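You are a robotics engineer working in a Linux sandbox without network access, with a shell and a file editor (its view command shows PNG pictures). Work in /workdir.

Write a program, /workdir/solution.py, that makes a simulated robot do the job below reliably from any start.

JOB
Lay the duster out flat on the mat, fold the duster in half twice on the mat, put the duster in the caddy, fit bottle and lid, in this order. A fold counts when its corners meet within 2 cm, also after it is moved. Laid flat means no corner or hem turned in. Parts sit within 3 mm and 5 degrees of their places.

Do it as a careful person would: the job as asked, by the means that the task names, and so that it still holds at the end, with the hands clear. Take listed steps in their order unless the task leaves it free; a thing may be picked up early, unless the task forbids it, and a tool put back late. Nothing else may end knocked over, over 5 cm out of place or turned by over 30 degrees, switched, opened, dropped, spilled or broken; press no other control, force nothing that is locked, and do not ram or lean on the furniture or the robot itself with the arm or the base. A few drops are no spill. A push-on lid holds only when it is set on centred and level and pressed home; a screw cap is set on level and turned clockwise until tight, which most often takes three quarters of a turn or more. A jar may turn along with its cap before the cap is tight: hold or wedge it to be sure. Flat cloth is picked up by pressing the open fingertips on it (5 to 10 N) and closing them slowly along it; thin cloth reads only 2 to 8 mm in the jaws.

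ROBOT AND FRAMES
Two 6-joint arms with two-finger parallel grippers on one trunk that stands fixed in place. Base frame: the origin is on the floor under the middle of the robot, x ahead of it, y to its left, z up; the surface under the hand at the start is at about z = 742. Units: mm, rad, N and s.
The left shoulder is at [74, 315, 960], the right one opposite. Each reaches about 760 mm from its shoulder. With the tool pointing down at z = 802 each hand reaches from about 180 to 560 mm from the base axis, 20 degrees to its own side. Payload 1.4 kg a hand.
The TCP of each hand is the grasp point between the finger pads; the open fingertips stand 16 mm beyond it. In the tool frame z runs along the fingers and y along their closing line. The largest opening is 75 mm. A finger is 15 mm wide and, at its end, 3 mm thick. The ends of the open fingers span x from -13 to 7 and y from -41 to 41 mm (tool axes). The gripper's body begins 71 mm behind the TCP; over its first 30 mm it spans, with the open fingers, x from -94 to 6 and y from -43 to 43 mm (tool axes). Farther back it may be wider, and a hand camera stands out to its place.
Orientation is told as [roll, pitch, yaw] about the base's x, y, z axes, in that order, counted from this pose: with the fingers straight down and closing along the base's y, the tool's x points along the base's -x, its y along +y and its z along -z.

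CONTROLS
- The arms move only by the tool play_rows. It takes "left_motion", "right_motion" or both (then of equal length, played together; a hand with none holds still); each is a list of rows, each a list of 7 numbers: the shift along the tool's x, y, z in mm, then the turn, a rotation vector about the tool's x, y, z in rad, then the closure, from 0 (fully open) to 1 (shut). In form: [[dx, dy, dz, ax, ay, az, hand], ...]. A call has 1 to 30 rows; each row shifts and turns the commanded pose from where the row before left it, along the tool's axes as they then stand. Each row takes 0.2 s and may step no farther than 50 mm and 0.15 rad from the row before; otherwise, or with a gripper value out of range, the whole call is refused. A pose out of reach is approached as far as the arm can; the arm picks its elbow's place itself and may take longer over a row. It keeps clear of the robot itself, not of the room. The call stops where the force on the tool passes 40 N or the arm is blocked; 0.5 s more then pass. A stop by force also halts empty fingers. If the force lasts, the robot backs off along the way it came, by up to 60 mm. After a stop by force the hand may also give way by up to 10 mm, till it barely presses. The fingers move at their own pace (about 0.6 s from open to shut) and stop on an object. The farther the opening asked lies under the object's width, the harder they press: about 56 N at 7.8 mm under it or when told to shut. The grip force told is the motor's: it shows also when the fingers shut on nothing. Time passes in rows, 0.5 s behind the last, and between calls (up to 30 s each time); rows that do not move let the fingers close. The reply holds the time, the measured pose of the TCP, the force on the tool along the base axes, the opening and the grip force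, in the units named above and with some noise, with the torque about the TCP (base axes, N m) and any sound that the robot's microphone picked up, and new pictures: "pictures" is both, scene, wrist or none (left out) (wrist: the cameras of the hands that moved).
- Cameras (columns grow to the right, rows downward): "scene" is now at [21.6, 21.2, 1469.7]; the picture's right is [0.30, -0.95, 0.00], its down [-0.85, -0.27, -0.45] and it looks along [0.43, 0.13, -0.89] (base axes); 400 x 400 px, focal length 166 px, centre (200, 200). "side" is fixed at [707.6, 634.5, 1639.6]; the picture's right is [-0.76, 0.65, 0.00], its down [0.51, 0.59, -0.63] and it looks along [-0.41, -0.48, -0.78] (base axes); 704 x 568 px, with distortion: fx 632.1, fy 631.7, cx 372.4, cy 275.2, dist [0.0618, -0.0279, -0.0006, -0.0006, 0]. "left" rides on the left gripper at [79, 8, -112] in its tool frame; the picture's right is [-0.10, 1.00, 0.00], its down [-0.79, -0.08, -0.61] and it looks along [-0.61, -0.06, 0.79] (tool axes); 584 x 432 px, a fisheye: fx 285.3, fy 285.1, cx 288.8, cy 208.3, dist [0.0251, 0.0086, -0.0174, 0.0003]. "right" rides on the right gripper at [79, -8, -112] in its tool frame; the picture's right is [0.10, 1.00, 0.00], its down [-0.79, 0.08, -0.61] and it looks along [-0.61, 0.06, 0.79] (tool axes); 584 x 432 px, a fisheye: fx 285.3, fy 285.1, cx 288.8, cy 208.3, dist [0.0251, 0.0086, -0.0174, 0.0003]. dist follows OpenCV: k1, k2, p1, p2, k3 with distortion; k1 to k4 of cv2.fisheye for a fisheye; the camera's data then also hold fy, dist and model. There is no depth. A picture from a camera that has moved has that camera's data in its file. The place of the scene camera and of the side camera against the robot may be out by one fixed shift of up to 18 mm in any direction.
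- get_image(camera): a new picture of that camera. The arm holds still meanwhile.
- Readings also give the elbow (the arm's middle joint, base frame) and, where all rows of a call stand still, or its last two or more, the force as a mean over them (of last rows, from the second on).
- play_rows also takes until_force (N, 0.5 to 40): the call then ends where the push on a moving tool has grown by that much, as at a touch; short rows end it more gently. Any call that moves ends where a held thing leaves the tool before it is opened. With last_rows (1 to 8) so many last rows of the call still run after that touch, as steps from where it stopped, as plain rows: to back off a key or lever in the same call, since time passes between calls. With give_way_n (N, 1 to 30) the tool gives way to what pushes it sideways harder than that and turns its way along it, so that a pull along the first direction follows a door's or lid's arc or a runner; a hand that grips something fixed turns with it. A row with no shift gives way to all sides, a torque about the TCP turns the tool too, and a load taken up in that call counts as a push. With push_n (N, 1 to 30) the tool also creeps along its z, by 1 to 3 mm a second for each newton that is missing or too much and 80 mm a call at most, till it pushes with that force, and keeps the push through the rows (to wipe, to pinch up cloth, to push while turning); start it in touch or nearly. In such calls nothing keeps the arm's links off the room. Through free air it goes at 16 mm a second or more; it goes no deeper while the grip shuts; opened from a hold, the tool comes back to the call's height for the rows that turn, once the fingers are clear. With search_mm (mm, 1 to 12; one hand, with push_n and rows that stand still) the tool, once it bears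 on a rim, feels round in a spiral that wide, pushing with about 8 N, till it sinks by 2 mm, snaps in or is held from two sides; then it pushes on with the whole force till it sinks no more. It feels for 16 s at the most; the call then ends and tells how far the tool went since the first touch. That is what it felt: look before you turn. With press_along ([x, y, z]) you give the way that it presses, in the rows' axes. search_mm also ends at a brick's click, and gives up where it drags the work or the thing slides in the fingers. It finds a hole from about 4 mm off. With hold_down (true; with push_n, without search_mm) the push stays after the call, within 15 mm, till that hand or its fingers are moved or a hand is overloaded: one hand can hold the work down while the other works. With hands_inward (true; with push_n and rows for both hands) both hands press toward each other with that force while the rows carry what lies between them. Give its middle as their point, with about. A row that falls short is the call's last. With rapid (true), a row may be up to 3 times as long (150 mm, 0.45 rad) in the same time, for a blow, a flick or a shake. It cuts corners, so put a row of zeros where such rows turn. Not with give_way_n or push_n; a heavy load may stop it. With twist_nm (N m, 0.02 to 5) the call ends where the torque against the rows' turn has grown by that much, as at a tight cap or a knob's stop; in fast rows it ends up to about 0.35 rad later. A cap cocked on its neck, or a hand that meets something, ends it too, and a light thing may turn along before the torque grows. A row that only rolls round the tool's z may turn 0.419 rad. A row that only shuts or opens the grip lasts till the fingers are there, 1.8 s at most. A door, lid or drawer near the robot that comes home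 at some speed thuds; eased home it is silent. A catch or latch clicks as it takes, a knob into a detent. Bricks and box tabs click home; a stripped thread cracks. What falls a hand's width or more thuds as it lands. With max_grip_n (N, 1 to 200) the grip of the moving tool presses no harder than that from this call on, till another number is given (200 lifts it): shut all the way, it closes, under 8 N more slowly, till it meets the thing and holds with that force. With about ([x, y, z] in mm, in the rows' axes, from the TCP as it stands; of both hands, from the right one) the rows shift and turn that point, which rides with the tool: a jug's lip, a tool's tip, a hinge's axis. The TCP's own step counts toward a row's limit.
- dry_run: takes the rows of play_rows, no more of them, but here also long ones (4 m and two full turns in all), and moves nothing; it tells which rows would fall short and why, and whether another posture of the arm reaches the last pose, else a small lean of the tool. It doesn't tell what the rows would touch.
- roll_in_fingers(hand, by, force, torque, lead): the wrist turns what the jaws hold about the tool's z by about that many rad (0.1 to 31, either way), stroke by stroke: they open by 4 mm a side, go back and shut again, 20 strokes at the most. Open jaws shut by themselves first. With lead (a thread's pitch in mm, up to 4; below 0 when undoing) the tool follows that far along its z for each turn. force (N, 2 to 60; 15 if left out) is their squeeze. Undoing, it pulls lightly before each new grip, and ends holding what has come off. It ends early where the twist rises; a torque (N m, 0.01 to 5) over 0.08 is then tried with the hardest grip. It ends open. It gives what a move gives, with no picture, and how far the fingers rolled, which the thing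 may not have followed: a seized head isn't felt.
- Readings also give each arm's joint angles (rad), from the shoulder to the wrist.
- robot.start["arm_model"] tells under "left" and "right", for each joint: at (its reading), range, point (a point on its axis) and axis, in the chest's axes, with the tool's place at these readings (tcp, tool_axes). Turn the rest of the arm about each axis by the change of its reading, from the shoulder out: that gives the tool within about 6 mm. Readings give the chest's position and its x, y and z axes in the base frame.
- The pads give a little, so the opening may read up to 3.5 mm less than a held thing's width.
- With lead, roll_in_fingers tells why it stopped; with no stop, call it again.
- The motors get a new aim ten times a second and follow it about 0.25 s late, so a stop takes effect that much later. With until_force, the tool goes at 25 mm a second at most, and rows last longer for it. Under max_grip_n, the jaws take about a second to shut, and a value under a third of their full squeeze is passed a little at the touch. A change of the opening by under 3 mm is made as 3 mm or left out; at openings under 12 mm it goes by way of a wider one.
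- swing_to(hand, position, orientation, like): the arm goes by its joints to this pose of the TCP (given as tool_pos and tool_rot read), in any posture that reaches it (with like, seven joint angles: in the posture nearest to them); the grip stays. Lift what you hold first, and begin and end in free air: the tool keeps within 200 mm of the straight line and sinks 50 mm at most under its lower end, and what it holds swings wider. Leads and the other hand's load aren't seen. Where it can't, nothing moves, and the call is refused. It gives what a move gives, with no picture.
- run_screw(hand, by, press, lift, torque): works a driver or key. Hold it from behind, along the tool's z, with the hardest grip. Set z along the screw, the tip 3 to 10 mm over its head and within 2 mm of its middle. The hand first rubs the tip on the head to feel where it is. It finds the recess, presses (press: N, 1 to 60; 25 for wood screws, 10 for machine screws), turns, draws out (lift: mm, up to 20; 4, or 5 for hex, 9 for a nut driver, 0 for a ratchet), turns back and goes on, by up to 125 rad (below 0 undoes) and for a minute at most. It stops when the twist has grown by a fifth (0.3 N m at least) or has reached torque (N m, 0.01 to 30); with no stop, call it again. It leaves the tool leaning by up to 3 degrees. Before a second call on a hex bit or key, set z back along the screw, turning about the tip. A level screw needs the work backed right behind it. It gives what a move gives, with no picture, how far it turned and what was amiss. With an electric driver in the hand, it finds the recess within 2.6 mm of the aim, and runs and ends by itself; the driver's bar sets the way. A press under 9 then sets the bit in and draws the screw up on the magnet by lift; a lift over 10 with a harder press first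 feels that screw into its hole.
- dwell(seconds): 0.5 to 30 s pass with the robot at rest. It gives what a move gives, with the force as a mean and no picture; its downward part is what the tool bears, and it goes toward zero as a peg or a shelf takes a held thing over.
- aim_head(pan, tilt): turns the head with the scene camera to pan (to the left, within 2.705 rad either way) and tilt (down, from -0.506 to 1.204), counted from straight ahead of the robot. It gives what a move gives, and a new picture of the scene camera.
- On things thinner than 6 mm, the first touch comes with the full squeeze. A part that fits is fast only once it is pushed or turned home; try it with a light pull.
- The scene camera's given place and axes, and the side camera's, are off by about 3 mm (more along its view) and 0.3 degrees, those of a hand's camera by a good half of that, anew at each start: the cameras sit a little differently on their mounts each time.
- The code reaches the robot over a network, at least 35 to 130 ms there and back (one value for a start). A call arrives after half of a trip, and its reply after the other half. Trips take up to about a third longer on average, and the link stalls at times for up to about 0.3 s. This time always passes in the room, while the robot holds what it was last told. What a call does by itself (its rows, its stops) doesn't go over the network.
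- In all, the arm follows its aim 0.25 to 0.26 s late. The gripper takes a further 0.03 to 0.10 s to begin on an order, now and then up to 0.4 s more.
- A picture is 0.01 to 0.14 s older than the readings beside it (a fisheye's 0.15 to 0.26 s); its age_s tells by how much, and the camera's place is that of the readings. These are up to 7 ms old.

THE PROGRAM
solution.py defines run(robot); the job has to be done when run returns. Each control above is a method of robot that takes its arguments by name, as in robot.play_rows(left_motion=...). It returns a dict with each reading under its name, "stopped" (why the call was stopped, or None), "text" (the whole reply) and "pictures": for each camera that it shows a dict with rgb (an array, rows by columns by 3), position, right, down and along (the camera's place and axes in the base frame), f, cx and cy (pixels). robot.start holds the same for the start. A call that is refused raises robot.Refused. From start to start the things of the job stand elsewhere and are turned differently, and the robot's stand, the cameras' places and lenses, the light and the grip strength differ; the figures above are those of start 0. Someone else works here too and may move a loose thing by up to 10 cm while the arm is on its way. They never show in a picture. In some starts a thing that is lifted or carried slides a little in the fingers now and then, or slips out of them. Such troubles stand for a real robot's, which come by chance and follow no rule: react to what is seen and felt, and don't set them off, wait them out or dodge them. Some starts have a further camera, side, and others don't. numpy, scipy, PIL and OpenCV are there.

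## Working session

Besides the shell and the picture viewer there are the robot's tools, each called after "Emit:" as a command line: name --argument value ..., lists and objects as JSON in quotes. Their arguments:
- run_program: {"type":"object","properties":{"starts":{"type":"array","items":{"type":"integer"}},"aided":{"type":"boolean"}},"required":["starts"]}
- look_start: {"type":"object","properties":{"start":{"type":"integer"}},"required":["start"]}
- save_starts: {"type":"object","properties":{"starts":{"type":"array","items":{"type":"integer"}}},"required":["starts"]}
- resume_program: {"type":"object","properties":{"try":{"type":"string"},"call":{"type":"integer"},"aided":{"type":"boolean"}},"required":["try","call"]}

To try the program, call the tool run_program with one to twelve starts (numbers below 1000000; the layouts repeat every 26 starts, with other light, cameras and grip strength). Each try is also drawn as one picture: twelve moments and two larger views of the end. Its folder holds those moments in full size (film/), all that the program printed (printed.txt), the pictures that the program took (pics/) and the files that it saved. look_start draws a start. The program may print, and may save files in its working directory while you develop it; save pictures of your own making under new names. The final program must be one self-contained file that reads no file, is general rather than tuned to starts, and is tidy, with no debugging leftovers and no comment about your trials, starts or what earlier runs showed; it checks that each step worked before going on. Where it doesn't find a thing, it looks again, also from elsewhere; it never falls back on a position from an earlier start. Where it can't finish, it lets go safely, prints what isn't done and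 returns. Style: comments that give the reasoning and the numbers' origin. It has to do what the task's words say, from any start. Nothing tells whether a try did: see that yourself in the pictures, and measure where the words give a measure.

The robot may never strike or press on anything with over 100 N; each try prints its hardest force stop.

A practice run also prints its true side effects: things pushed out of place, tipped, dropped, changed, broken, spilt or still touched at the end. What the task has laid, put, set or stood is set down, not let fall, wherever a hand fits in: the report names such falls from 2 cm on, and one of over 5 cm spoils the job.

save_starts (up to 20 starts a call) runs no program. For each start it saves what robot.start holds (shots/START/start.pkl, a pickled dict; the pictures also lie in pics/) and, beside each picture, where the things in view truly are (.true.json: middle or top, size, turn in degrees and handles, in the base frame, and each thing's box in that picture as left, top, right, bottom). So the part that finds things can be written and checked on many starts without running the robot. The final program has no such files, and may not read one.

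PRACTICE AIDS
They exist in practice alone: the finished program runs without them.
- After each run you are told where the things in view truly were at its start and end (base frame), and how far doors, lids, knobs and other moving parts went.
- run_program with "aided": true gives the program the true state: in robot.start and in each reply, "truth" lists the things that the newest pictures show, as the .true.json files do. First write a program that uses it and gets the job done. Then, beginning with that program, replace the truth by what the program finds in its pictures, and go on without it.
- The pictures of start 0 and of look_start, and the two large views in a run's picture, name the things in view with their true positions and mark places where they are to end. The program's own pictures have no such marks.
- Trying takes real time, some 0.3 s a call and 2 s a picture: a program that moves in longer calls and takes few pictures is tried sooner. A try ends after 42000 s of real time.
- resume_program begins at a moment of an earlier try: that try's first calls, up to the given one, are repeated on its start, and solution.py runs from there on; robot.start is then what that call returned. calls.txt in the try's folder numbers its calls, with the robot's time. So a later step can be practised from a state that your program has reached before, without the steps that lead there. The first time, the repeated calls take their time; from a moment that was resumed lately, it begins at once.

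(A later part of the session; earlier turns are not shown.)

```bash
cd /workdir; cat src/p03_arm.py
```

```text
# ----------------------------------------------------------------------------
# The arms: self-calibration on the mat, and moves that allow for friction
# ----------------------------------------------------------------------------

class Calibration:
    """Kalman filter for how an arm truly stands, given its readings.

    The readings are off by up to 6 degrees. Every hand picture that shows the
    mat's edges tells the camera's true pose, and so trains this model. All
    places in the program are thereby counted from the mat.

    Unknowns, as (mean, spread), from fits of this model to the arms:"""

    PRIOR = np.array(
        [(0, .015), (0, .02), (0, .02), (0, .05), (0, .05), (0, .06)]              # joint offsets, rad
        + [(.42, .15), (.08, .05), (.05, .05), (.07, .1), (.15, .1), (.12, .1)]    # twist per rad of lag
        + [(0, 1e-6), (.0008, .0005), (0, .0015), (.007, .004), (.008, .01), (.004, .01)]  # sag per N m
        + [(0, 1.5), (0, 1.5), (0, 4), (0, .003), (0, .003), (0, .003)]            # tool shift and turn
        + [(6, 14), (0, 14), (0, 5), (0, .008), (-.015, .008)])                    # base shift and lean
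    UNMODELLED = np.diag(np.square([0.8, 0.8, 0.6, 0.002, 0.002, 0.002]))          # what such fits leave

    def __init__(self, hand):
        self.hand = hand
        self.mean = self.PRIOR[:, 0].copy()
        self.cov = np.diag(self.PRIOR[:, 1] ** 2)

    def pose(self, q, lag):
        """The true TCP and tool axes, and how they change with the unknowns."""
        p, rot, points, axes = forward(self.hand, q)
        # Rough masses (kg) of the links and the hand; only the trend with posture matters.
        masses = [(1, points[1:3].mean(0), 1.2), (2, points[2:4].mean(0), 1.0),
                  (4, points[4], 0.85), (5, p - rot @ (30, 0, 95), 0.8)]
        load = 9.81e-3 * sum(m * (np.arange(6) <= link) * cross2(c - points, axes) for link, c, m in masses)
        m = self.mean
        p, rot, points, axes = forward(self.hand, q + m[:6] + m[6:12] * lag + m[12:18] * load)
        joints = np.vstack([np.cross(axes, p - points).T, axes.T])
        arm, lean = p + rot @ m[18:21] - points[0], turn([m[27], m[28], 0])
        base = np.vstack([np.c_[np.eye(3), np.cross(np.eye(3)[:2], arm).T], np.c_[np.zeros((3, 3)), np.eye(3)[:, :2]]])
        slope = np.hstack([joints, joints * lag, joints * load, np.kron(np.eye(2), rot), base])
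        return points[0] + m[24:27] + lean @ arm, lean @ rot @ turn(m[21:24]), slope

    def joints_for(self, p, rot):
        """The readings at which the tool truly has this pose. At an end stop it gives up 1 degree rather than 1 mm."""
        q, weights = np.clip(inverse(self.hand, p, rot)[0], JOINT_MIN, JOINT_MAX), np.repeat((1, 57), 3)
        for _ in range(6):
            true_p, true_rot, slope = self.pose(q, np.zeros(6))
            error = weights * np.r_[p - true_p, turn_vector(rot @ true_rot.T)]
            bounds = np.maximum(JOINT_MIN - q, -0.3), np.minimum(JOINT_MAX - q, 0.3)
            step = lsq_linear(weights[:, None] * slope[:, :6], error, bounds, method="bvls").x
            q = q + step
            if norm(step) < 0.002:
                break
        return q

    def correct(self, view, read, q, lag, mat):
        """Gives the view its true place, and the tool's as view.tool; learns from the mat's edges, if given."""
        p, rot, slope = self.pose(q, lag)
        offset, mount = read[1].T @ (view.p - read[0]), read[1].T @ view.rot
        rays = []
        if mat is not None:
            rays = view.rays(mat_border(view))
            rays = rays[np.abs(mat.outside(border_misfit(mat, MAT_Z, rays, p + rot @ offset, rot @ mount)[1])) < 90]
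        spread = slope @ self.cov @ slope.T + self.UNMODELLED
        whiten = np.linalg.cholesky(np.linalg.inv(spread)).T
        x, view.support = np.zeros(6), 0

        def misfit(x):
            tool = turn(x[3:]) @ rot
            return view.focal[0] * border_misfit(mat, MAT_Z, rays, p + x[:3] + tool @ offset, tool @ mount)[0]

        def slope_at(x):
            steps = np.diag([0.1] * 3 + [0.0003] * 3)
            return np.array([(misfit(x + s) - misfit(x - s)) / (2 * s.sum()) for s in steps]).T

        if len(rays) >= 30:
            # Neighbouring border points err together, so each counts as if good to 1 px only.
            first = np.clip(view.focal[0] * np.sqrt(np.trace(spread[3:, 3:])) + 2, 3, 25)
            for width in np.repeat(np.geomspace(first, 0.7, 5), 3):
                r, grad = misfit(x), slope_at(x)
                # What hides the mat gives false edges inside it, never outside.
                weight = 1 / (1 + (r / width / np.where(r > 0, 1 + width / 8, 1)) ** 2) ** 2 / max(width / 2, 1) ** 2
                info = grad.T @ (weight[:, None] * grad)
                pull = grad.T @ (weight * (grad @ x - r))
                x = np.linalg.solve(info + whiten.T @ whiten, pull)
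            r = misfit(x)
            support = int(np.sum(np.abs(r) < 0.8))
            if support >= max(25, 0.4 * len(r)) and np.mean(r > 2.5) < 0.08 and norm(whiten @ x) < 7:
                view.support = support
                gain = self.cov @ slope.T @ whiten.T @ whiten
                self.mean += gain @ x
                self.cov -= gain @ (spread - np.linalg.inv(info + whiten.T @ whiten)) @ gain.T
            else:
                x = np.zeros(6)
        view.tool = p + x[:3], turn(x[3:]) @ rot
        view.p, view.rot = view.tool[0] + view.tool[1] @ offset, view.tool[1] @ mount
        view.surprise = x


class Arm:
    # Friction leaves each joint about this far short of its command (readings against commands).
    FRICTION = np.array([0.005, 0.018, 0.016, 0.011, 0.010, 0.009])
    STIFFNESS = np.array([80.0, 80.0, 80.0, 10.0, 10.0, 10.0])   # N m / rad; agrees with the force readings

    def __init__(self, hand, reply):
        self.hand = hand
        self.calibration = Calibration(hand)
        self.closure = 0.0
        self.grip = None    # how it pinches the duster, while it does
        self.in_step = True     # whether the commanded pose is known exactly
        self.take(reply)
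        self.anchor()

    def take(self, reply):
        rot = Rotation.from_euler("xyz", reply[self.hand + "_tool_rot"]).as_matrix() @ FINGERS_DOWN
        self.read = np.array(reply[self.hand + "_tool_pos"], float), rot
        self.q = inverse(self.hand, *self.read)[0]
        self.width, self.joints = reply[self.hand + "_width"], list(reply[self.hand + "_joint angles"])
        self.squeeze = reply[self.hand + "_finger_force"]
        self.force = np.array(reply.get(self.hand + "_mean force", reply[self.hand + "_force"]), float)

    def anchor(self):
        """Takes the present readings for the commanded pose."""
        self.sent, self.aim, self.lead = self.read, self.q.copy(), np.zeros(6)
        self.goal = self.pose()
        self.stance = stance_of(*self.goal)

    def lag(self):
        return np.clip(self.q - inverse(self.hand, *self.sent)[0], -0.04, 0.04)

    def pose(self):
        return self.calibration.pose(self.q, self.lag())[:2]

    def tips(self):
        p, rot = self.pose()
        return p + rot @ (-3, 0, TIP)

    def command(self, q):
        """Joint command that brings the arm to q: it leads by the friction, the way each joint goes."""
        step = q - self.aim
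        moving = np.abs(step) > 0.0015
        self.lead = np.where(moving, np.sign(step) * self.FRICTION, self.lead)
        self.aim = np.where(moving, q, self.aim)
        return np.clip(q + self.lead, JOINT_MIN - 0.03, JOINT_MAX + 0.03)

    def pushing(self, pose, force, point=(-3, 0, TIP)):
        """Joint command for a pose in which a point of the tool bears on something: it bends the soft joints just so far."""
        self.goal, q = pose, self.calibration.joints_for(*pose)
        p, rot, points, axes = forward(self.hand, q)
        return self.command(q + np.cross(axes, p + rot @ point - points) @ force / 1000 / self.STIFFNESS)

    def row_to(self, q, closure):
        p, rot = forward(self.hand, q)[:2]
        row = [*(self.sent[1].T @ (p - self.sent[0])), *turn_vector(self.sent[1].T @ rot), closure]
        self.sent = p, rot
        return [float(v) for v in row]


def rest_stance(hand):
    """Up and out to the side, out of the other hand's way and of the head's view."""
    return Stance((280, 400 * SIDE[hand], 965), 0, 0.15)


def raised(hand, p, rot):
    """This pose moved up over everything on the table, and inward where the reach asks for it."""
    inward = -at(along(bearing(hand, p)), 0)
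    for back in range(0, 120, 15):
        higher = at(p, max(p[2], 915)) + back * inward
        if reaches(hand, higher, rot, spare=5, margin=0):
            return higher, rot
    return p, rot


def rows_needed(hand, q0, q1):
    """A row may go 50 mm and 0.15 rad at most; the fastest eighth of the move sets the pace.

    Shoulder and elbow lift the arm's weight, and fall behind if asked for more than 0.1 rad a row."""
    poses = [forward(hand, q)[:2] for q in np.linspace(q0, q1, 9)]
    pace = max(max(norm(p1 - p0) / 46, norm(turn_vector(rot0.T @ rot1)) / 0.138)
               for (p0, rot0), (p1, rot1) in zip(poses, poses[1:]))
    return max(1, int(np.ceil(8 * pace)), int(np.ceil((np.abs(q1 - q0) / (.14, .1, .1, .16, .16, .16)).max())))


def off_body(hand, q):
    """These joint angles; or, where the robot would stop short of its own body, those of that pose a little further ahead."""
    for _ in range(8):
        lacking = 2 - body_gap(hand, q)
        if lacking <= 0:
            break
        p, rot = forward(hand, q)[:2]
        q = np.clip(inverse(hand, p + (lacking + 1, 0, 0), rot)[0], JOINT_MIN - 0.03, JOINT_MAX + 0.03)
    return q


def straight(starts, legs):
    """The hands' stances at each row on straight lines; each leg is ({hand: stance}, mm to a row)."""
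    for goals, step in legs:
        # The yaw is counted from the arm's bearing, so it never passes the last joint's end stops.
        ends = {hand: [np.r_[s.tips, wrap(s.yaw - bearing(hand, s.tips)), s.pitch, s.roll] for s in (starts[hand], goal)]
                for hand, goal in goals.items()}
        count = int(np.ceil(max(max(norm((b - a)[:3]) / step, norm((b - a)[3:]) / 0.12, 1) for a, b in ends.values())))
        for share in np.arange(1, count + 1) / count:
            between = {hand: a + share * (b - a) for hand, (a, b) in ends.items()}
            yield {hand: Stance(x[:3], x[3] + bearing(hand, x), *x[4:]) for hand, x in between.items()}
        starts = goals


class Rig:
    """Both arms and the cameras. Poses given to it are true ones: (TCP, tool axes)."""

    def __init__(self, robot):
        self.robot = robot
        self.arms = {hand: Arm(hand, robot.start) for hand in SIDE}
        self.mat = self.caddy = None
        self.floor = None   # the part of the mat that is clear of other things
        self.room = {}      # boxes to keep out of, by name, as (footprint, top)
        self.chance = np.random.default_rng(0)      # so that no second look is from just the same place

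    def take(self, reply):
        for arm in self.arms.values():
            arm.take(reply)
        return reply

    def angles(self, hand):
        return inverse(hand, *self.arms[hand].goal)[0]

    def room_gap(self, hand, q):
        """How clear one arm is of the table, the boxes and the robot's body."""
        shape = balls(hand, q)
        gaps = [body_gap(hand, q), (shape[1:, 2] - shape[1:, 3]).min() - MAT_Z]
        for square, top in self.room.values():
            gaps.append((np.hypot(square.distance(shape), np.maximum(shape[:, 2] - top, 0)) - shape[:, 3]).min())
        return min(gaps)

    def arms_gap(self, angles):
        """How clear the arms are of each other with these hands at these joint angles, and the other as it stands.

        The robot refuses a row by its own readings, so those must be clear too; 12 mm are for the commands' lead."""
        angles = {hand: angles[hand] if hand in angles else self.angles(hand) for hand in SIDE}
        least = gap(*(balls(hand, q) for hand, q in angles.items()))
        if least < 60:
            errors = {hand: arm.calibration.mean for hand, arm in self.arms.items()}
            least = min(least + 6, gap(*(balls(hand, q - errors[hand][:6]) - np.r_[errors[hand][24:27], 0]
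                                         for hand, q in angles.items())))
        return least - 12

    def clearance(self, angles):
        return min(self.arms_gap(angles), *(self.room_gap(hand, q) for hand, q in angles.items()))

    def stance_gap(self, *steps):
        """The least clearance in mm over these {hand: stance}."""
        return min(self.clearance(angles_of(poses_of(stances))) for stances in steps)

    def kept_apart(self, stances):
        """Where the arms would meet, these hands lean away from each other until they don't."""
        left, right = (stances.get(hand, arm.stance).tips for hand, arm in self.arms.items())
        inward, best = unit(unit((right - left)[:2]) + (0, -1)), (-np.inf, stances)
        for lean in np.arange(0, 0.9, 0.04):
            leant = {hand: stance.swung(SIDE[hand] * lean * inward) for hand, stance in stances.items()}
            best = max(best, (self.arms_gap(angles_of(poses_of(leant))), leant), key=lambda b: b[0])
            if best[0] >= 0:
                break
        return best[1]

    def play(self, commands, still=0, **options):
        """Plays joint commands, given for each hand as a list of (angles, closure)."""
        commands = {hand: [(off_body(hand, q), closure) for q, closure in rows] for hand, rows in commands.items()}
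        steps = {hand: [] for hand in commands}
        last = {hand: inverse(hand, *self.arms[hand].sent)[0] for hand in commands}
        for step in zip(*commands.values()):
            parts = 1 if options.get("rapid") else max(rows_needed(hand, last[hand], q) for hand, (q, _) in zip(commands, step))
            for hand, (q, closure) in zip(commands, step):
                steps[hand] += [(between, closure) for between in np.linspace(last[hand], q, parts + 1)[1:]]
                last[hand], self.arms[hand].closure = q, closure
        for hand in commands:
            steps[hand] += [(last[hand], self.arms[hand].closure)] * still
        count = max(map(len, steps.values()))
        for first in range(0, count, 30):
            before = {hand: self.arms[hand].sent for hand in commands}
            rows = {hand + "_motion": [self.arms[hand].row_to(*step) for step in steps[hand][first:first + 30]]
                    for hand in commands}
            try:
                reply = self.take(self.robot.play_rows(**rows, **options))
            except self.robot.Refused as refusal:
                for hand, sent in before.items():
                    self.arms[hand].anchor()
                    self.arms[hand].sent = sent
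                raise Knocked(str(refusal))
            # A row that falls short ends the call as well, but is told under a name of its own.
            stopped = reply["stopped"] or next((str(reply[name]) for name in reply if "out of reach" in name), None)
            if not stopped:
                continue
            say('SHORT', [reply[n] for n in reply if 'out of reach' in n], 'gap', self.arms_gap({h: a.q + a.calibration.mean[:6] for h, a in self.arms.items()}), [np.round(a.q, 3).tolist() for a in self.arms.values()]) #DEV
            for arm in self.arms.values():     # after a stop the robot commands the pose that it measures
                arm.sent, arm.in_step = arm.read if arm.hand in commands else arm.sent, False
            # Cloth that shifts between closing jaws stops a call too; the caller checks its grip. A near miss does no harm either.
            row, short = re.search(r"row (\d+)", stopped), re.search(r"short by ([\d.]+) mm and ([\d.]+) rad", stopped)
            near_miss = not reply["stopped"] and short and float(short[1]) <= 20 and float(short[2]) <= 0.11
            if not near_miss and ("left the tool" not in stopped or any(self.arms[hand].grip is None for hand in commands)):
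                for hand in commands:
                    self.arms[hand].anchor()
                raise Knocked(stopped)
            done = first + (int(row[1]) if row else 30)
            if done < count or not near_miss:
                self.play({hand: steps[hand][min(done, count - 1):] for hand in commands}, **options)
            return

    def fall_into_step(self, hand):
        """Rows only shift the commanded pose. After a call was cut short, this tells the robot the pose itself."""
        arm = self.arms[hand]
        angles = Rotation.from_matrix(arm.sent[1] @ FINGERS_DOWN).as_euler("xyz")
        try:
            before = arm.read[0] #DEV
            self.take(self.robot.swing_to(hand=hand, position=arm.sent[0].tolist(), orientation=angles.tolist(), like=arm.joints))
            say('INSTEP', hand, arm.read[0] - before) #DEV
            arm.in_step = True
        except self.robot.Refused as refusal:
            print("swing_to:", refusal)

    def follow(self, path, still=0, **options):
        """Goes by the joints through a list of {hand: pose}, a row or more to each."""
        commands = {}
        for hand, goal in path[-1].items():
            arm = self.arms[hand]
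            commands[hand] = [(arm.command(arm.calibration.joints_for(*poses[hand])), arm.closure) for poses in path]
            arm.goal = goal
        self.play(commands, still, **options)

    def parted(self, poses):
        """Poses a little way off, to which these hands get with the arms drawing apart from the start."""
        start = angles_of(poses)

        def moved(hand, outward, up):
            q = inverse(hand, poses[hand][0] + up * UP, poses[hand][1])[0]
            return q - (outward, 0, 0, 0, 0, 0)

        def merit(end):
            steps = [{hand: start[hand] + share * (q - start[hand]) for hand, q in end.items()} for share in (0.1, 0.4, 1)]
            room = min(0, *(self.room_gap(hand, q) for step in steps for hand, q in step.items()))
            return np.dot([self.arms_gap(step) for step in steps], (6, 1, 0.3)) + 8 * room

        ways = [[moved(hand, outward, up) for outward in (0, 0.2) for up in (0, 40) if up or not outward or p[2] > 790]
                for hand, (p, _) in poses.items()]
        best = max((dict(zip(poses, ends)) for ends in product(*ways)), key=merit)
        return {hand: forward(hand, q)[:2] for hand, q in best.items()}

    def swing(self, goals, still=0):
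        """By the joints to these poses or stances, round about if the straight way is not clear."""
        poses = {hand: goal.pose(hand) if isinstance(goal, Stance) else goal for hand, goal in goals.items()}
        now, first = {hand: self.arms[hand].goal for hand in goals}, []

        def aside(where):
            return {hand: stance_of(*pose).moved((0, 55 * SIDE[hand], 45)).pose(hand) for hand, pose in where.items()}

        def least_gap(route):
            stops = [np.array([*angles_of(stop).values()]) for stop in [now] + route + [poses]]
            return min(self.clearance(dict(zip(poses, q))) for a, b in zip(stops, stops[1:]) for q in np.linspace(a, b, 12))

        if self.arms_gap({}) < -5:  # from so near, the robot lets the arms only part
            now = self.parted(now)
            first = [now]
        rest = {hand: rest_stance(hand).pose(hand) for hand in goals}
        risen, above = ({hand: raised(hand, *where[hand]) for hand in goals} for where in (now, poses))
        routes = [[], [above], [risen], [risen, above], [aside(poses)], [aside(now)], [aside(now), aside(poses)],
                  [risen, aside(above), aside(poses)], [aside(now), aside(risen), aside(above), aside(poses)]]
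        routes += [[risen, {**risen, hand: above[hand]}, above] for hand in goals]
        routes += [[aside(risen), rest, {**rest, hand: aside(above)[hand]}, aside(above)] for hand in goals]
        enough = min(5, *(self.clearance(angles_of(end)) - 3 for end in (now, poses)))
        route = next((route for route in routes if least_gap(route) >= enough), None)
        if route is None:
            route = max(routes, key=least_gap)
            say('tight swing', least_gap(route), enough) #DEV
            if least_gap(route) < min(enough - 5, -18):   # more than the balls and boxes have to spare
                raise Failed("no clear way for the arm")
        for hand, goal in goals.items():
            self.arms[hand].stance = goal if isinstance(goal, Stance) else stance_of(*goal)
        self.follow(first + route + [poses], still)
        for hand in goals:
            if not self.arms[hand].in_step:
                self.fall_into_step(hand)
                self.follow([{hand: poses[hand]}], still)

    def line(self, *legs, still=0, **options):
        """Straight from stance to stance; each leg is ({hand: stance}, mm to a row)."""
        steps = [self.kept_apart(stances) for stances in straight({hand: arm.stance for hand, arm in self.arms.items()}, legs)]
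        for hand, stance in steps[-1].items():
            self.arms[hand].stance = stance
        self.follow([poses_of(stances) for stances in steps], still, **options)

    def shifted(self, hands, shift):
        return {hand: self.arms[hand].stance.moved(shift) for hand in hands}

    def press(self, hands, force, still=1):
        """Leans the fingertips on what is under them."""
        self.play({hand: [(self.arms[hand].pushing(self.arms[hand].goal, -share * force * UP), self.arms[hand].closure)
                          for share in (0.5, 1)] for hand in hands}, still)

    def rub(self, shifts, widths, force, rows, still=1):
        """Slides the hands by these shifts with a downward force, while the jaws go to these openings."""
        commands = {}
        for hand, shift in shifts.items():
            arm = self.arms[hand]
            closures = np.linspace(arm.closure, 1 - widths[hand] / OPENING, rows + 1)[1:]
            # Small steps under 12 mm would go by way of a wider opening, so that part is one step.
            closures[:-1] = np.minimum(closures[:-1], 0.8)
            start, step, commands[hand] = arm.stance, arm.grip.step * (closures[-1] > 0.9), []
            for row, closure in enumerate(closures, 1):
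                arm.stance = start.moved(shift * row / rows)
                if step:
                    arm.stance.roll = np.arcsin(step / max(OPENING * (1 - closure), 10 + 1.5 * abs(step)))
                # A row that only works the jaws may last 1.8 s; with a hair of roll it lasts 0.2 s.
                hair = (0, 0, 0, 0, 0, 0.002 * ((rows - row) % 2))
                commands[hand].append((arm.pushing(arm.stance.pose(hand), -force * UP) + hair, float(closure)))
        self.play(commands, still)

    def slide(self, legs, force, friction, exact=False):
        """Drags the fingertips along with a downward force; each leg is a shift for each hand.

        The soft wrists would trail by 2 cm, so the commands also allow for this share of the force as friction.
        With `exact`, the readings tell how far they have got, and they go on until they are there."""
        arms = {hand: self.arms[hand] for hand in legs[0]}
        ends = {hand: arm.tips()[:2] + sum(leg[hand] for leg in legs) for hand, arm in arms.items()}
        ways = [{hand: unit(shift) for hand, shift in leg.items()} for leg in legs]
        for _ in range(4 if exact else 1):
            commands = {hand: [] for hand in arms}
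            for shifts, way in zip(legs, ways):
                rows = max(int(np.ceil(max(map(norm, shifts.values())) / 7)), 1)
                for hand, arm in arms.items():
                    for _ in range(rows):
                        arm.stance = arm.stance.moved(at(shifts[hand] / rows, 0))
                        commands[hand].append((arm.pushing(arm.stance.pose(hand), force * at(friction * way[hand], -1)), arm.closure))
            self.play(commands, still=1)
            legs, ways = [{hand: ends[hand] - arm.tips()[:2] for hand, arm in arms.items()}], ways[-1:]
            say('slid', *[x for hand, arm in arms.items() for x in (hand, 'lacking', legs[0][hand], 'z', float(arm.tips()[2]), 'F', arm.force)]) #DEV
            if max(legs[0][hand] @ ways[0][hand] for hand in arms) < 2:
                break
        self.stay(arms)

    def stay(self, hands):
        """Dragged fingertips are to stay where they have got to; else they would go on as the force lets up."""
        for arm in (self.arms[hand] for hand in hands):
            arm.stance = Stance(at(arm.tips(), arm.stance.tips[2]), arm.stance.yaw, arm.stance.pitch, arm.stance.roll)

    def settle(self, hands, within=2.0, tries=3):
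        """Takes out what friction has left between each hand and its goal."""
        for _ in range(tries):
            commands = {}
            for hand in hands:
                arm = self.arms[hand]
                p, rot = arm.pose()
                if norm(p - arm.goal[0]) + 100 * norm(turn_vector(rot @ arm.goal[1].T)) <= within + 0.5:
                    continue
                error = arm.calibration.joints_for(*arm.goal) - arm.calibration.joints_for(p, rot)
                lead, way = inverse(hand, *arm.sent)[0] - arm.q, np.sign(error)
                # A joint that is pushed the right way already needs the rest of the way on top;
                # one that must turn back needs its friction the other way as well.
                moving = np.abs(error) > np.array([1, 1, 1, 2, 2, 4]) * 0.001
                arm.lead = np.where(moving, way * np.maximum(way * lead, 0.85 * Arm.FRICTION), lead)
                arm.aim = arm.q + error * moving
                commands[hand] = [(arm.aim + arm.lead, arm.closure)]
            if not commands:
                return
            self.play(commands, still=1)

    def grip(self, widths, still=0, **options):
        """Moves the jaws to these openings; the row lasts until they are there."""
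        self.play({hand: [(inverse(hand, *self.arms[hand].sent)[0], 1 - width / OPENING)]
                   for hand, width in widths.items()}, still, **options)

    def look(self, hand, learn=True):
        """A picture from a hand at rest, with its true place. learn=False leaves the calibration alone."""
        arm = self.arms[hand]
        for _ in range(4):
            view = View(self.robot.get_image(camera=hand)["pictures"][hand])
            # A picture is older than its given place, so it is of use only if the arm had come to rest.
            if norm(view.p - arm.read[0] - arm.read[1] @ hand_camera(hand)[0]) < 2.5:
                break
            say('stale', norm(view.p - arm.read[0] - arm.read[1] @ hand_camera(hand)[0])) #DEV
            self.take(self.robot.dwell(seconds=0.5))
        arm.calibration.correct(view, arm.read, arm.q, arm.lag(), self.mat if learn else None)
        rows, cols = view.rgb.shape[:2]
        covered = behind_gripper(np.stack(np.meshgrid(np.arange(cols), np.arange(rows)), -1), arm.width).astype(np.uint8)
        for *centre, radius in balls(OTHER[hand], self.angles(OTHER[hand])):
            size = view.focal[0] * (radius + 15) / max(norm(centre - view.p), 100)
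            cv2.circle(covered, tuple(int(x) for x in view.project(centre)[0]), int(size), 1, -1)
        view.covered = covered > 0
        return view
```

```bash
cd /workdir; grep -E "ROUND|PINCH|lifted|second|lay way|FAILED|diagonal|pair" runs/056_start114/dev.txt | cut -c1-200 | sed -E 's/ bite.*cost/ cost/; s/ yaw.*//' | head -75; python3 pv.py 056 7 114 'look_at' 'ROUND' 28 250
```

```text
[19 41s] ROUND 0 spread 0.17 true 0.20 top 805.00 gaps [ 80.8 134.9  65.5 124.1  68.7 188.6] unseen 0 [0.62, 0.58, 0.31, 0.04]
[19 41s] pair 0.12 0.12
[26 56s] PINCH left Corner [450.7 219.8 743. ] q 0.62 angle 1.54 own 3 4.68 cost 0.00
[28 59s] lifted [2.6]
[35 84s] second 0.13 [(0.1, 233), (0.08, 151), (0.13, 231), (0.01, 181)]
[40 93s] PINCH right Corner [368.2  57.6 744. ] q 0.09 angle 1.15 own 1 6.57 cost 0.41
[42 97s] lifted [2.2]
[48 108s] lay way 1 start -284.49 end 87.00 twist -0.07 width 245.56 overhang [20. 20.] cost 0.00
[56 127s] ROUND 1 spread 0.35 true 0.37 top 781.00 gaps [234.4 176.2 128.7 201.5  91.9 250.3] unseen 0 [0.66, 0.16, 0.13, 0.09]
[56 127s] pair 0.13 0.13
[63 141s] PINCH left Corner [417.8 107.3 753.4] q 0.66 angle 1.77 own 0 5.58 cost 0.17
[65 145s] lifted [2.0]
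[72 168s] second 0.54 [(0.1, 349), (0.54, 349), (0.05, 322)]
[78 180s] PINCH right Corner [431.5 -52.5 744. ] q 0.24 angle 1.89 own 2 16.29 cost 0.03
[80 183s] lifted [4.0]
[85 192s] lay way 1 start -284.49 end 87.00 twist -0.41 width 357.53 overhang [20. 20.] cost 0.80
[87 203s] diagonal 357.53 free right
[93 213s] second 0.22 [(0.03, 355), (0.23, 237), (0.05, 216), (0.01, 351), (0.03, 333)]
[99 222s] PINCH right Corner [418.1  74.2 744. ] q 0.13 angle 2.38 own 3 9.73 cost 0.24
[101 226s] lifted [2.0]
[104 232s] lay way -1 start 225.00 end -168.00 twist 0.41 width 245.98 overhang [20. 20.] cost 1.00
[112 253s] ROUND 2 spread 0.37 true 0.42 top 775.00 gaps [218.  213.5 192.4 240.1 326.8  28.6] unseen 0 [0.1, 0.07, 0.05, 0.05]
[119 268s] PINCH left Corner [283.2  -3.1 759.3] q 0.10 angle 1.89 own 1 40.72 cost 0.54
[121 272s] lifted [0.0]
[128 279s] PINCH left Corner [283.2  -3.1 759.3] q 0.10 angle 1.89 own 1 53.02 cost 0.54
[130 283s] lifted [2.8]
[137 309s] second 0.10 [(0.1, 165), (0.07, 160), (0.03, 165)]
[143 318s] PINCH right Spot [376.5 131.4 744. ] q 0.00 angle 0.00 own 2 60.61 cost 0.32
[145 322s] lifted [2.2]
[148 328s] lay way 1 start -284.49 end 87.00 twist -0.28 width 150 overhang [20. 20.] cost 0.80
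[156 348s] ROUND 3 spread 0.23 true 0.27 top 791.00 gaps [114.6 180.3 158.8 118.6 156.7  28. ] unseen 0 [0.15, 0.11, 0.09, 0.08]
[156 348s] pair 0.03 0.03
[163 363s] PINCH left Corner [579.1 157.9 759. ] q 0.15 angle 2.22 own 3 51.74 cost 0.24
[165 367s] lifted [3.4]
[172 391s] second 0.35 [(0.1, 208), (0.37, 208)]
[178 400s] PINCH right Corner [448.3 115.1 744. ] q 0.62 angle 1.12 own 0 4.53 cost 0.40
[180 404s] lifted [2.8]
[184 414s] lay way 1 start -284.49 end 87.00 twist -0.64 width 181.95 overhang [20. 20.] cost 1.20
[192 436s] ROUND 4 spread 0.36 true 0.40 top 772.00 gaps [240.2 216.6 233.4 238.  373.2  24.1] unseen 0 [0.4, 0.1, 0.08, 0.06]
[192 436s] pair 0.08 0.08
[199 450s] PINCH left Corner [557.8 -72.  744.3] q 0.40 angle 0.95 own 0 14.48 cost 0.56
[201 454s] lifted [3.2]
[208 478s] second 0.10 [(0.1, 236), (0.02, 130), (0.11, 235), (0.02, 198)]
[214 489s] PINCH right Corner [366.4  53.4 744. ] q 0.07 angle 1.14 own 2 1.89 cost 0.60
[216 492s] lifted [2.0]
[222 504s] lay way 1 start -284.49 end 87.00 twist -0.17 width 256.94 overhang [20. 20.] cost 0.00
[230 525s] ROUND 5 spread 0.30 true 0.33 top 783.00 gaps [184.8 238.2 195.9 128.9 269.1  72.2] unseen 0 [0.44, 0.23, 0.08, 0.08]
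[237 538s] PINCH left Spot [499.9 162.8 744. ] q 0.00 angle 0.00 own 3 72.29 cost 0.08
[239 541s] lifted [1.8]
[246 564s] second 0.41 [(0.1, 222), (0.43, 222), (0.06, 192), (0.06, 205), (0.01, 145), (0.0, 131)]
[252 574s] PINCH right Corner [432.3  87.9 744. ] q 0.43 angle 1.66 own 2 9.26 cost 0.34
[254 578s] lifted [7.6]
[259 587s] lay way 1 start -284.49 end 87.00 twist -0.33 width 244.19 overhang [20. 20.] cost 0.00
[267 608s] ROUND 6 spread 0.36 true 0.37 top 783.00 gaps [ 93.  252.1 224.1  94.2 305.6  37.6] unseen 0 [0.18, 0.18, 0.11, 0.08]
[267 608s] pair 0.04 0.04
[274 620s] PINCH left Corner [431.3  88.9 752.1] q 0.08 angle 2.07 own 1 5.16 cost 1.49
[274 620s] PINCH right Corner [604.2 -94.7 744.1] q 0.18 angle 1.38 own 2 11.65 cost 3.09
[276 624s] lifted [4.6, 4.2]
[280 633s] lay way 1 start -284.49 end 97.00 twist -0.73 width 225.32 overhang [10. 10.] cost 0.20
[288 652s] ROUND 7 spread 0.29 true 0.32 top 781.00 gaps [119.8 244.3 229.  155.2 335.6  36.1] unseen 0 [0.24, 0.09, 0.06, 0.04]
[295 664s] PINCH left Corner [548.1 186.5 750.8] q 0.24 angle 1.66 own 3 40.21 cost 0.00
[297 667s] lifted [3.2]
[304 694s] second 0.09 [(0.1, 190), (0.06, 190)]
[310 702s] PINCH right Spot [428.1 124.4 744. ] q 0.00 angle 0.00 own 0 19.69 cost 1.06
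[312 706s] lifted [2.4]
[316 713s] lay way 1 start -284.49 end 87.00 twist -0.56 width 182.73 overhang [20. 20.] cost 0.65
[324 732s] ROUND 8 spread 0.31 true 0.36 top 775.00 gaps [219.5 183.  183.1 234.5 362.1  24.2] unseen 0 [0.24, 0.09, 0.07, 0.05]
[324 732s] pair 0.05 0.05
```

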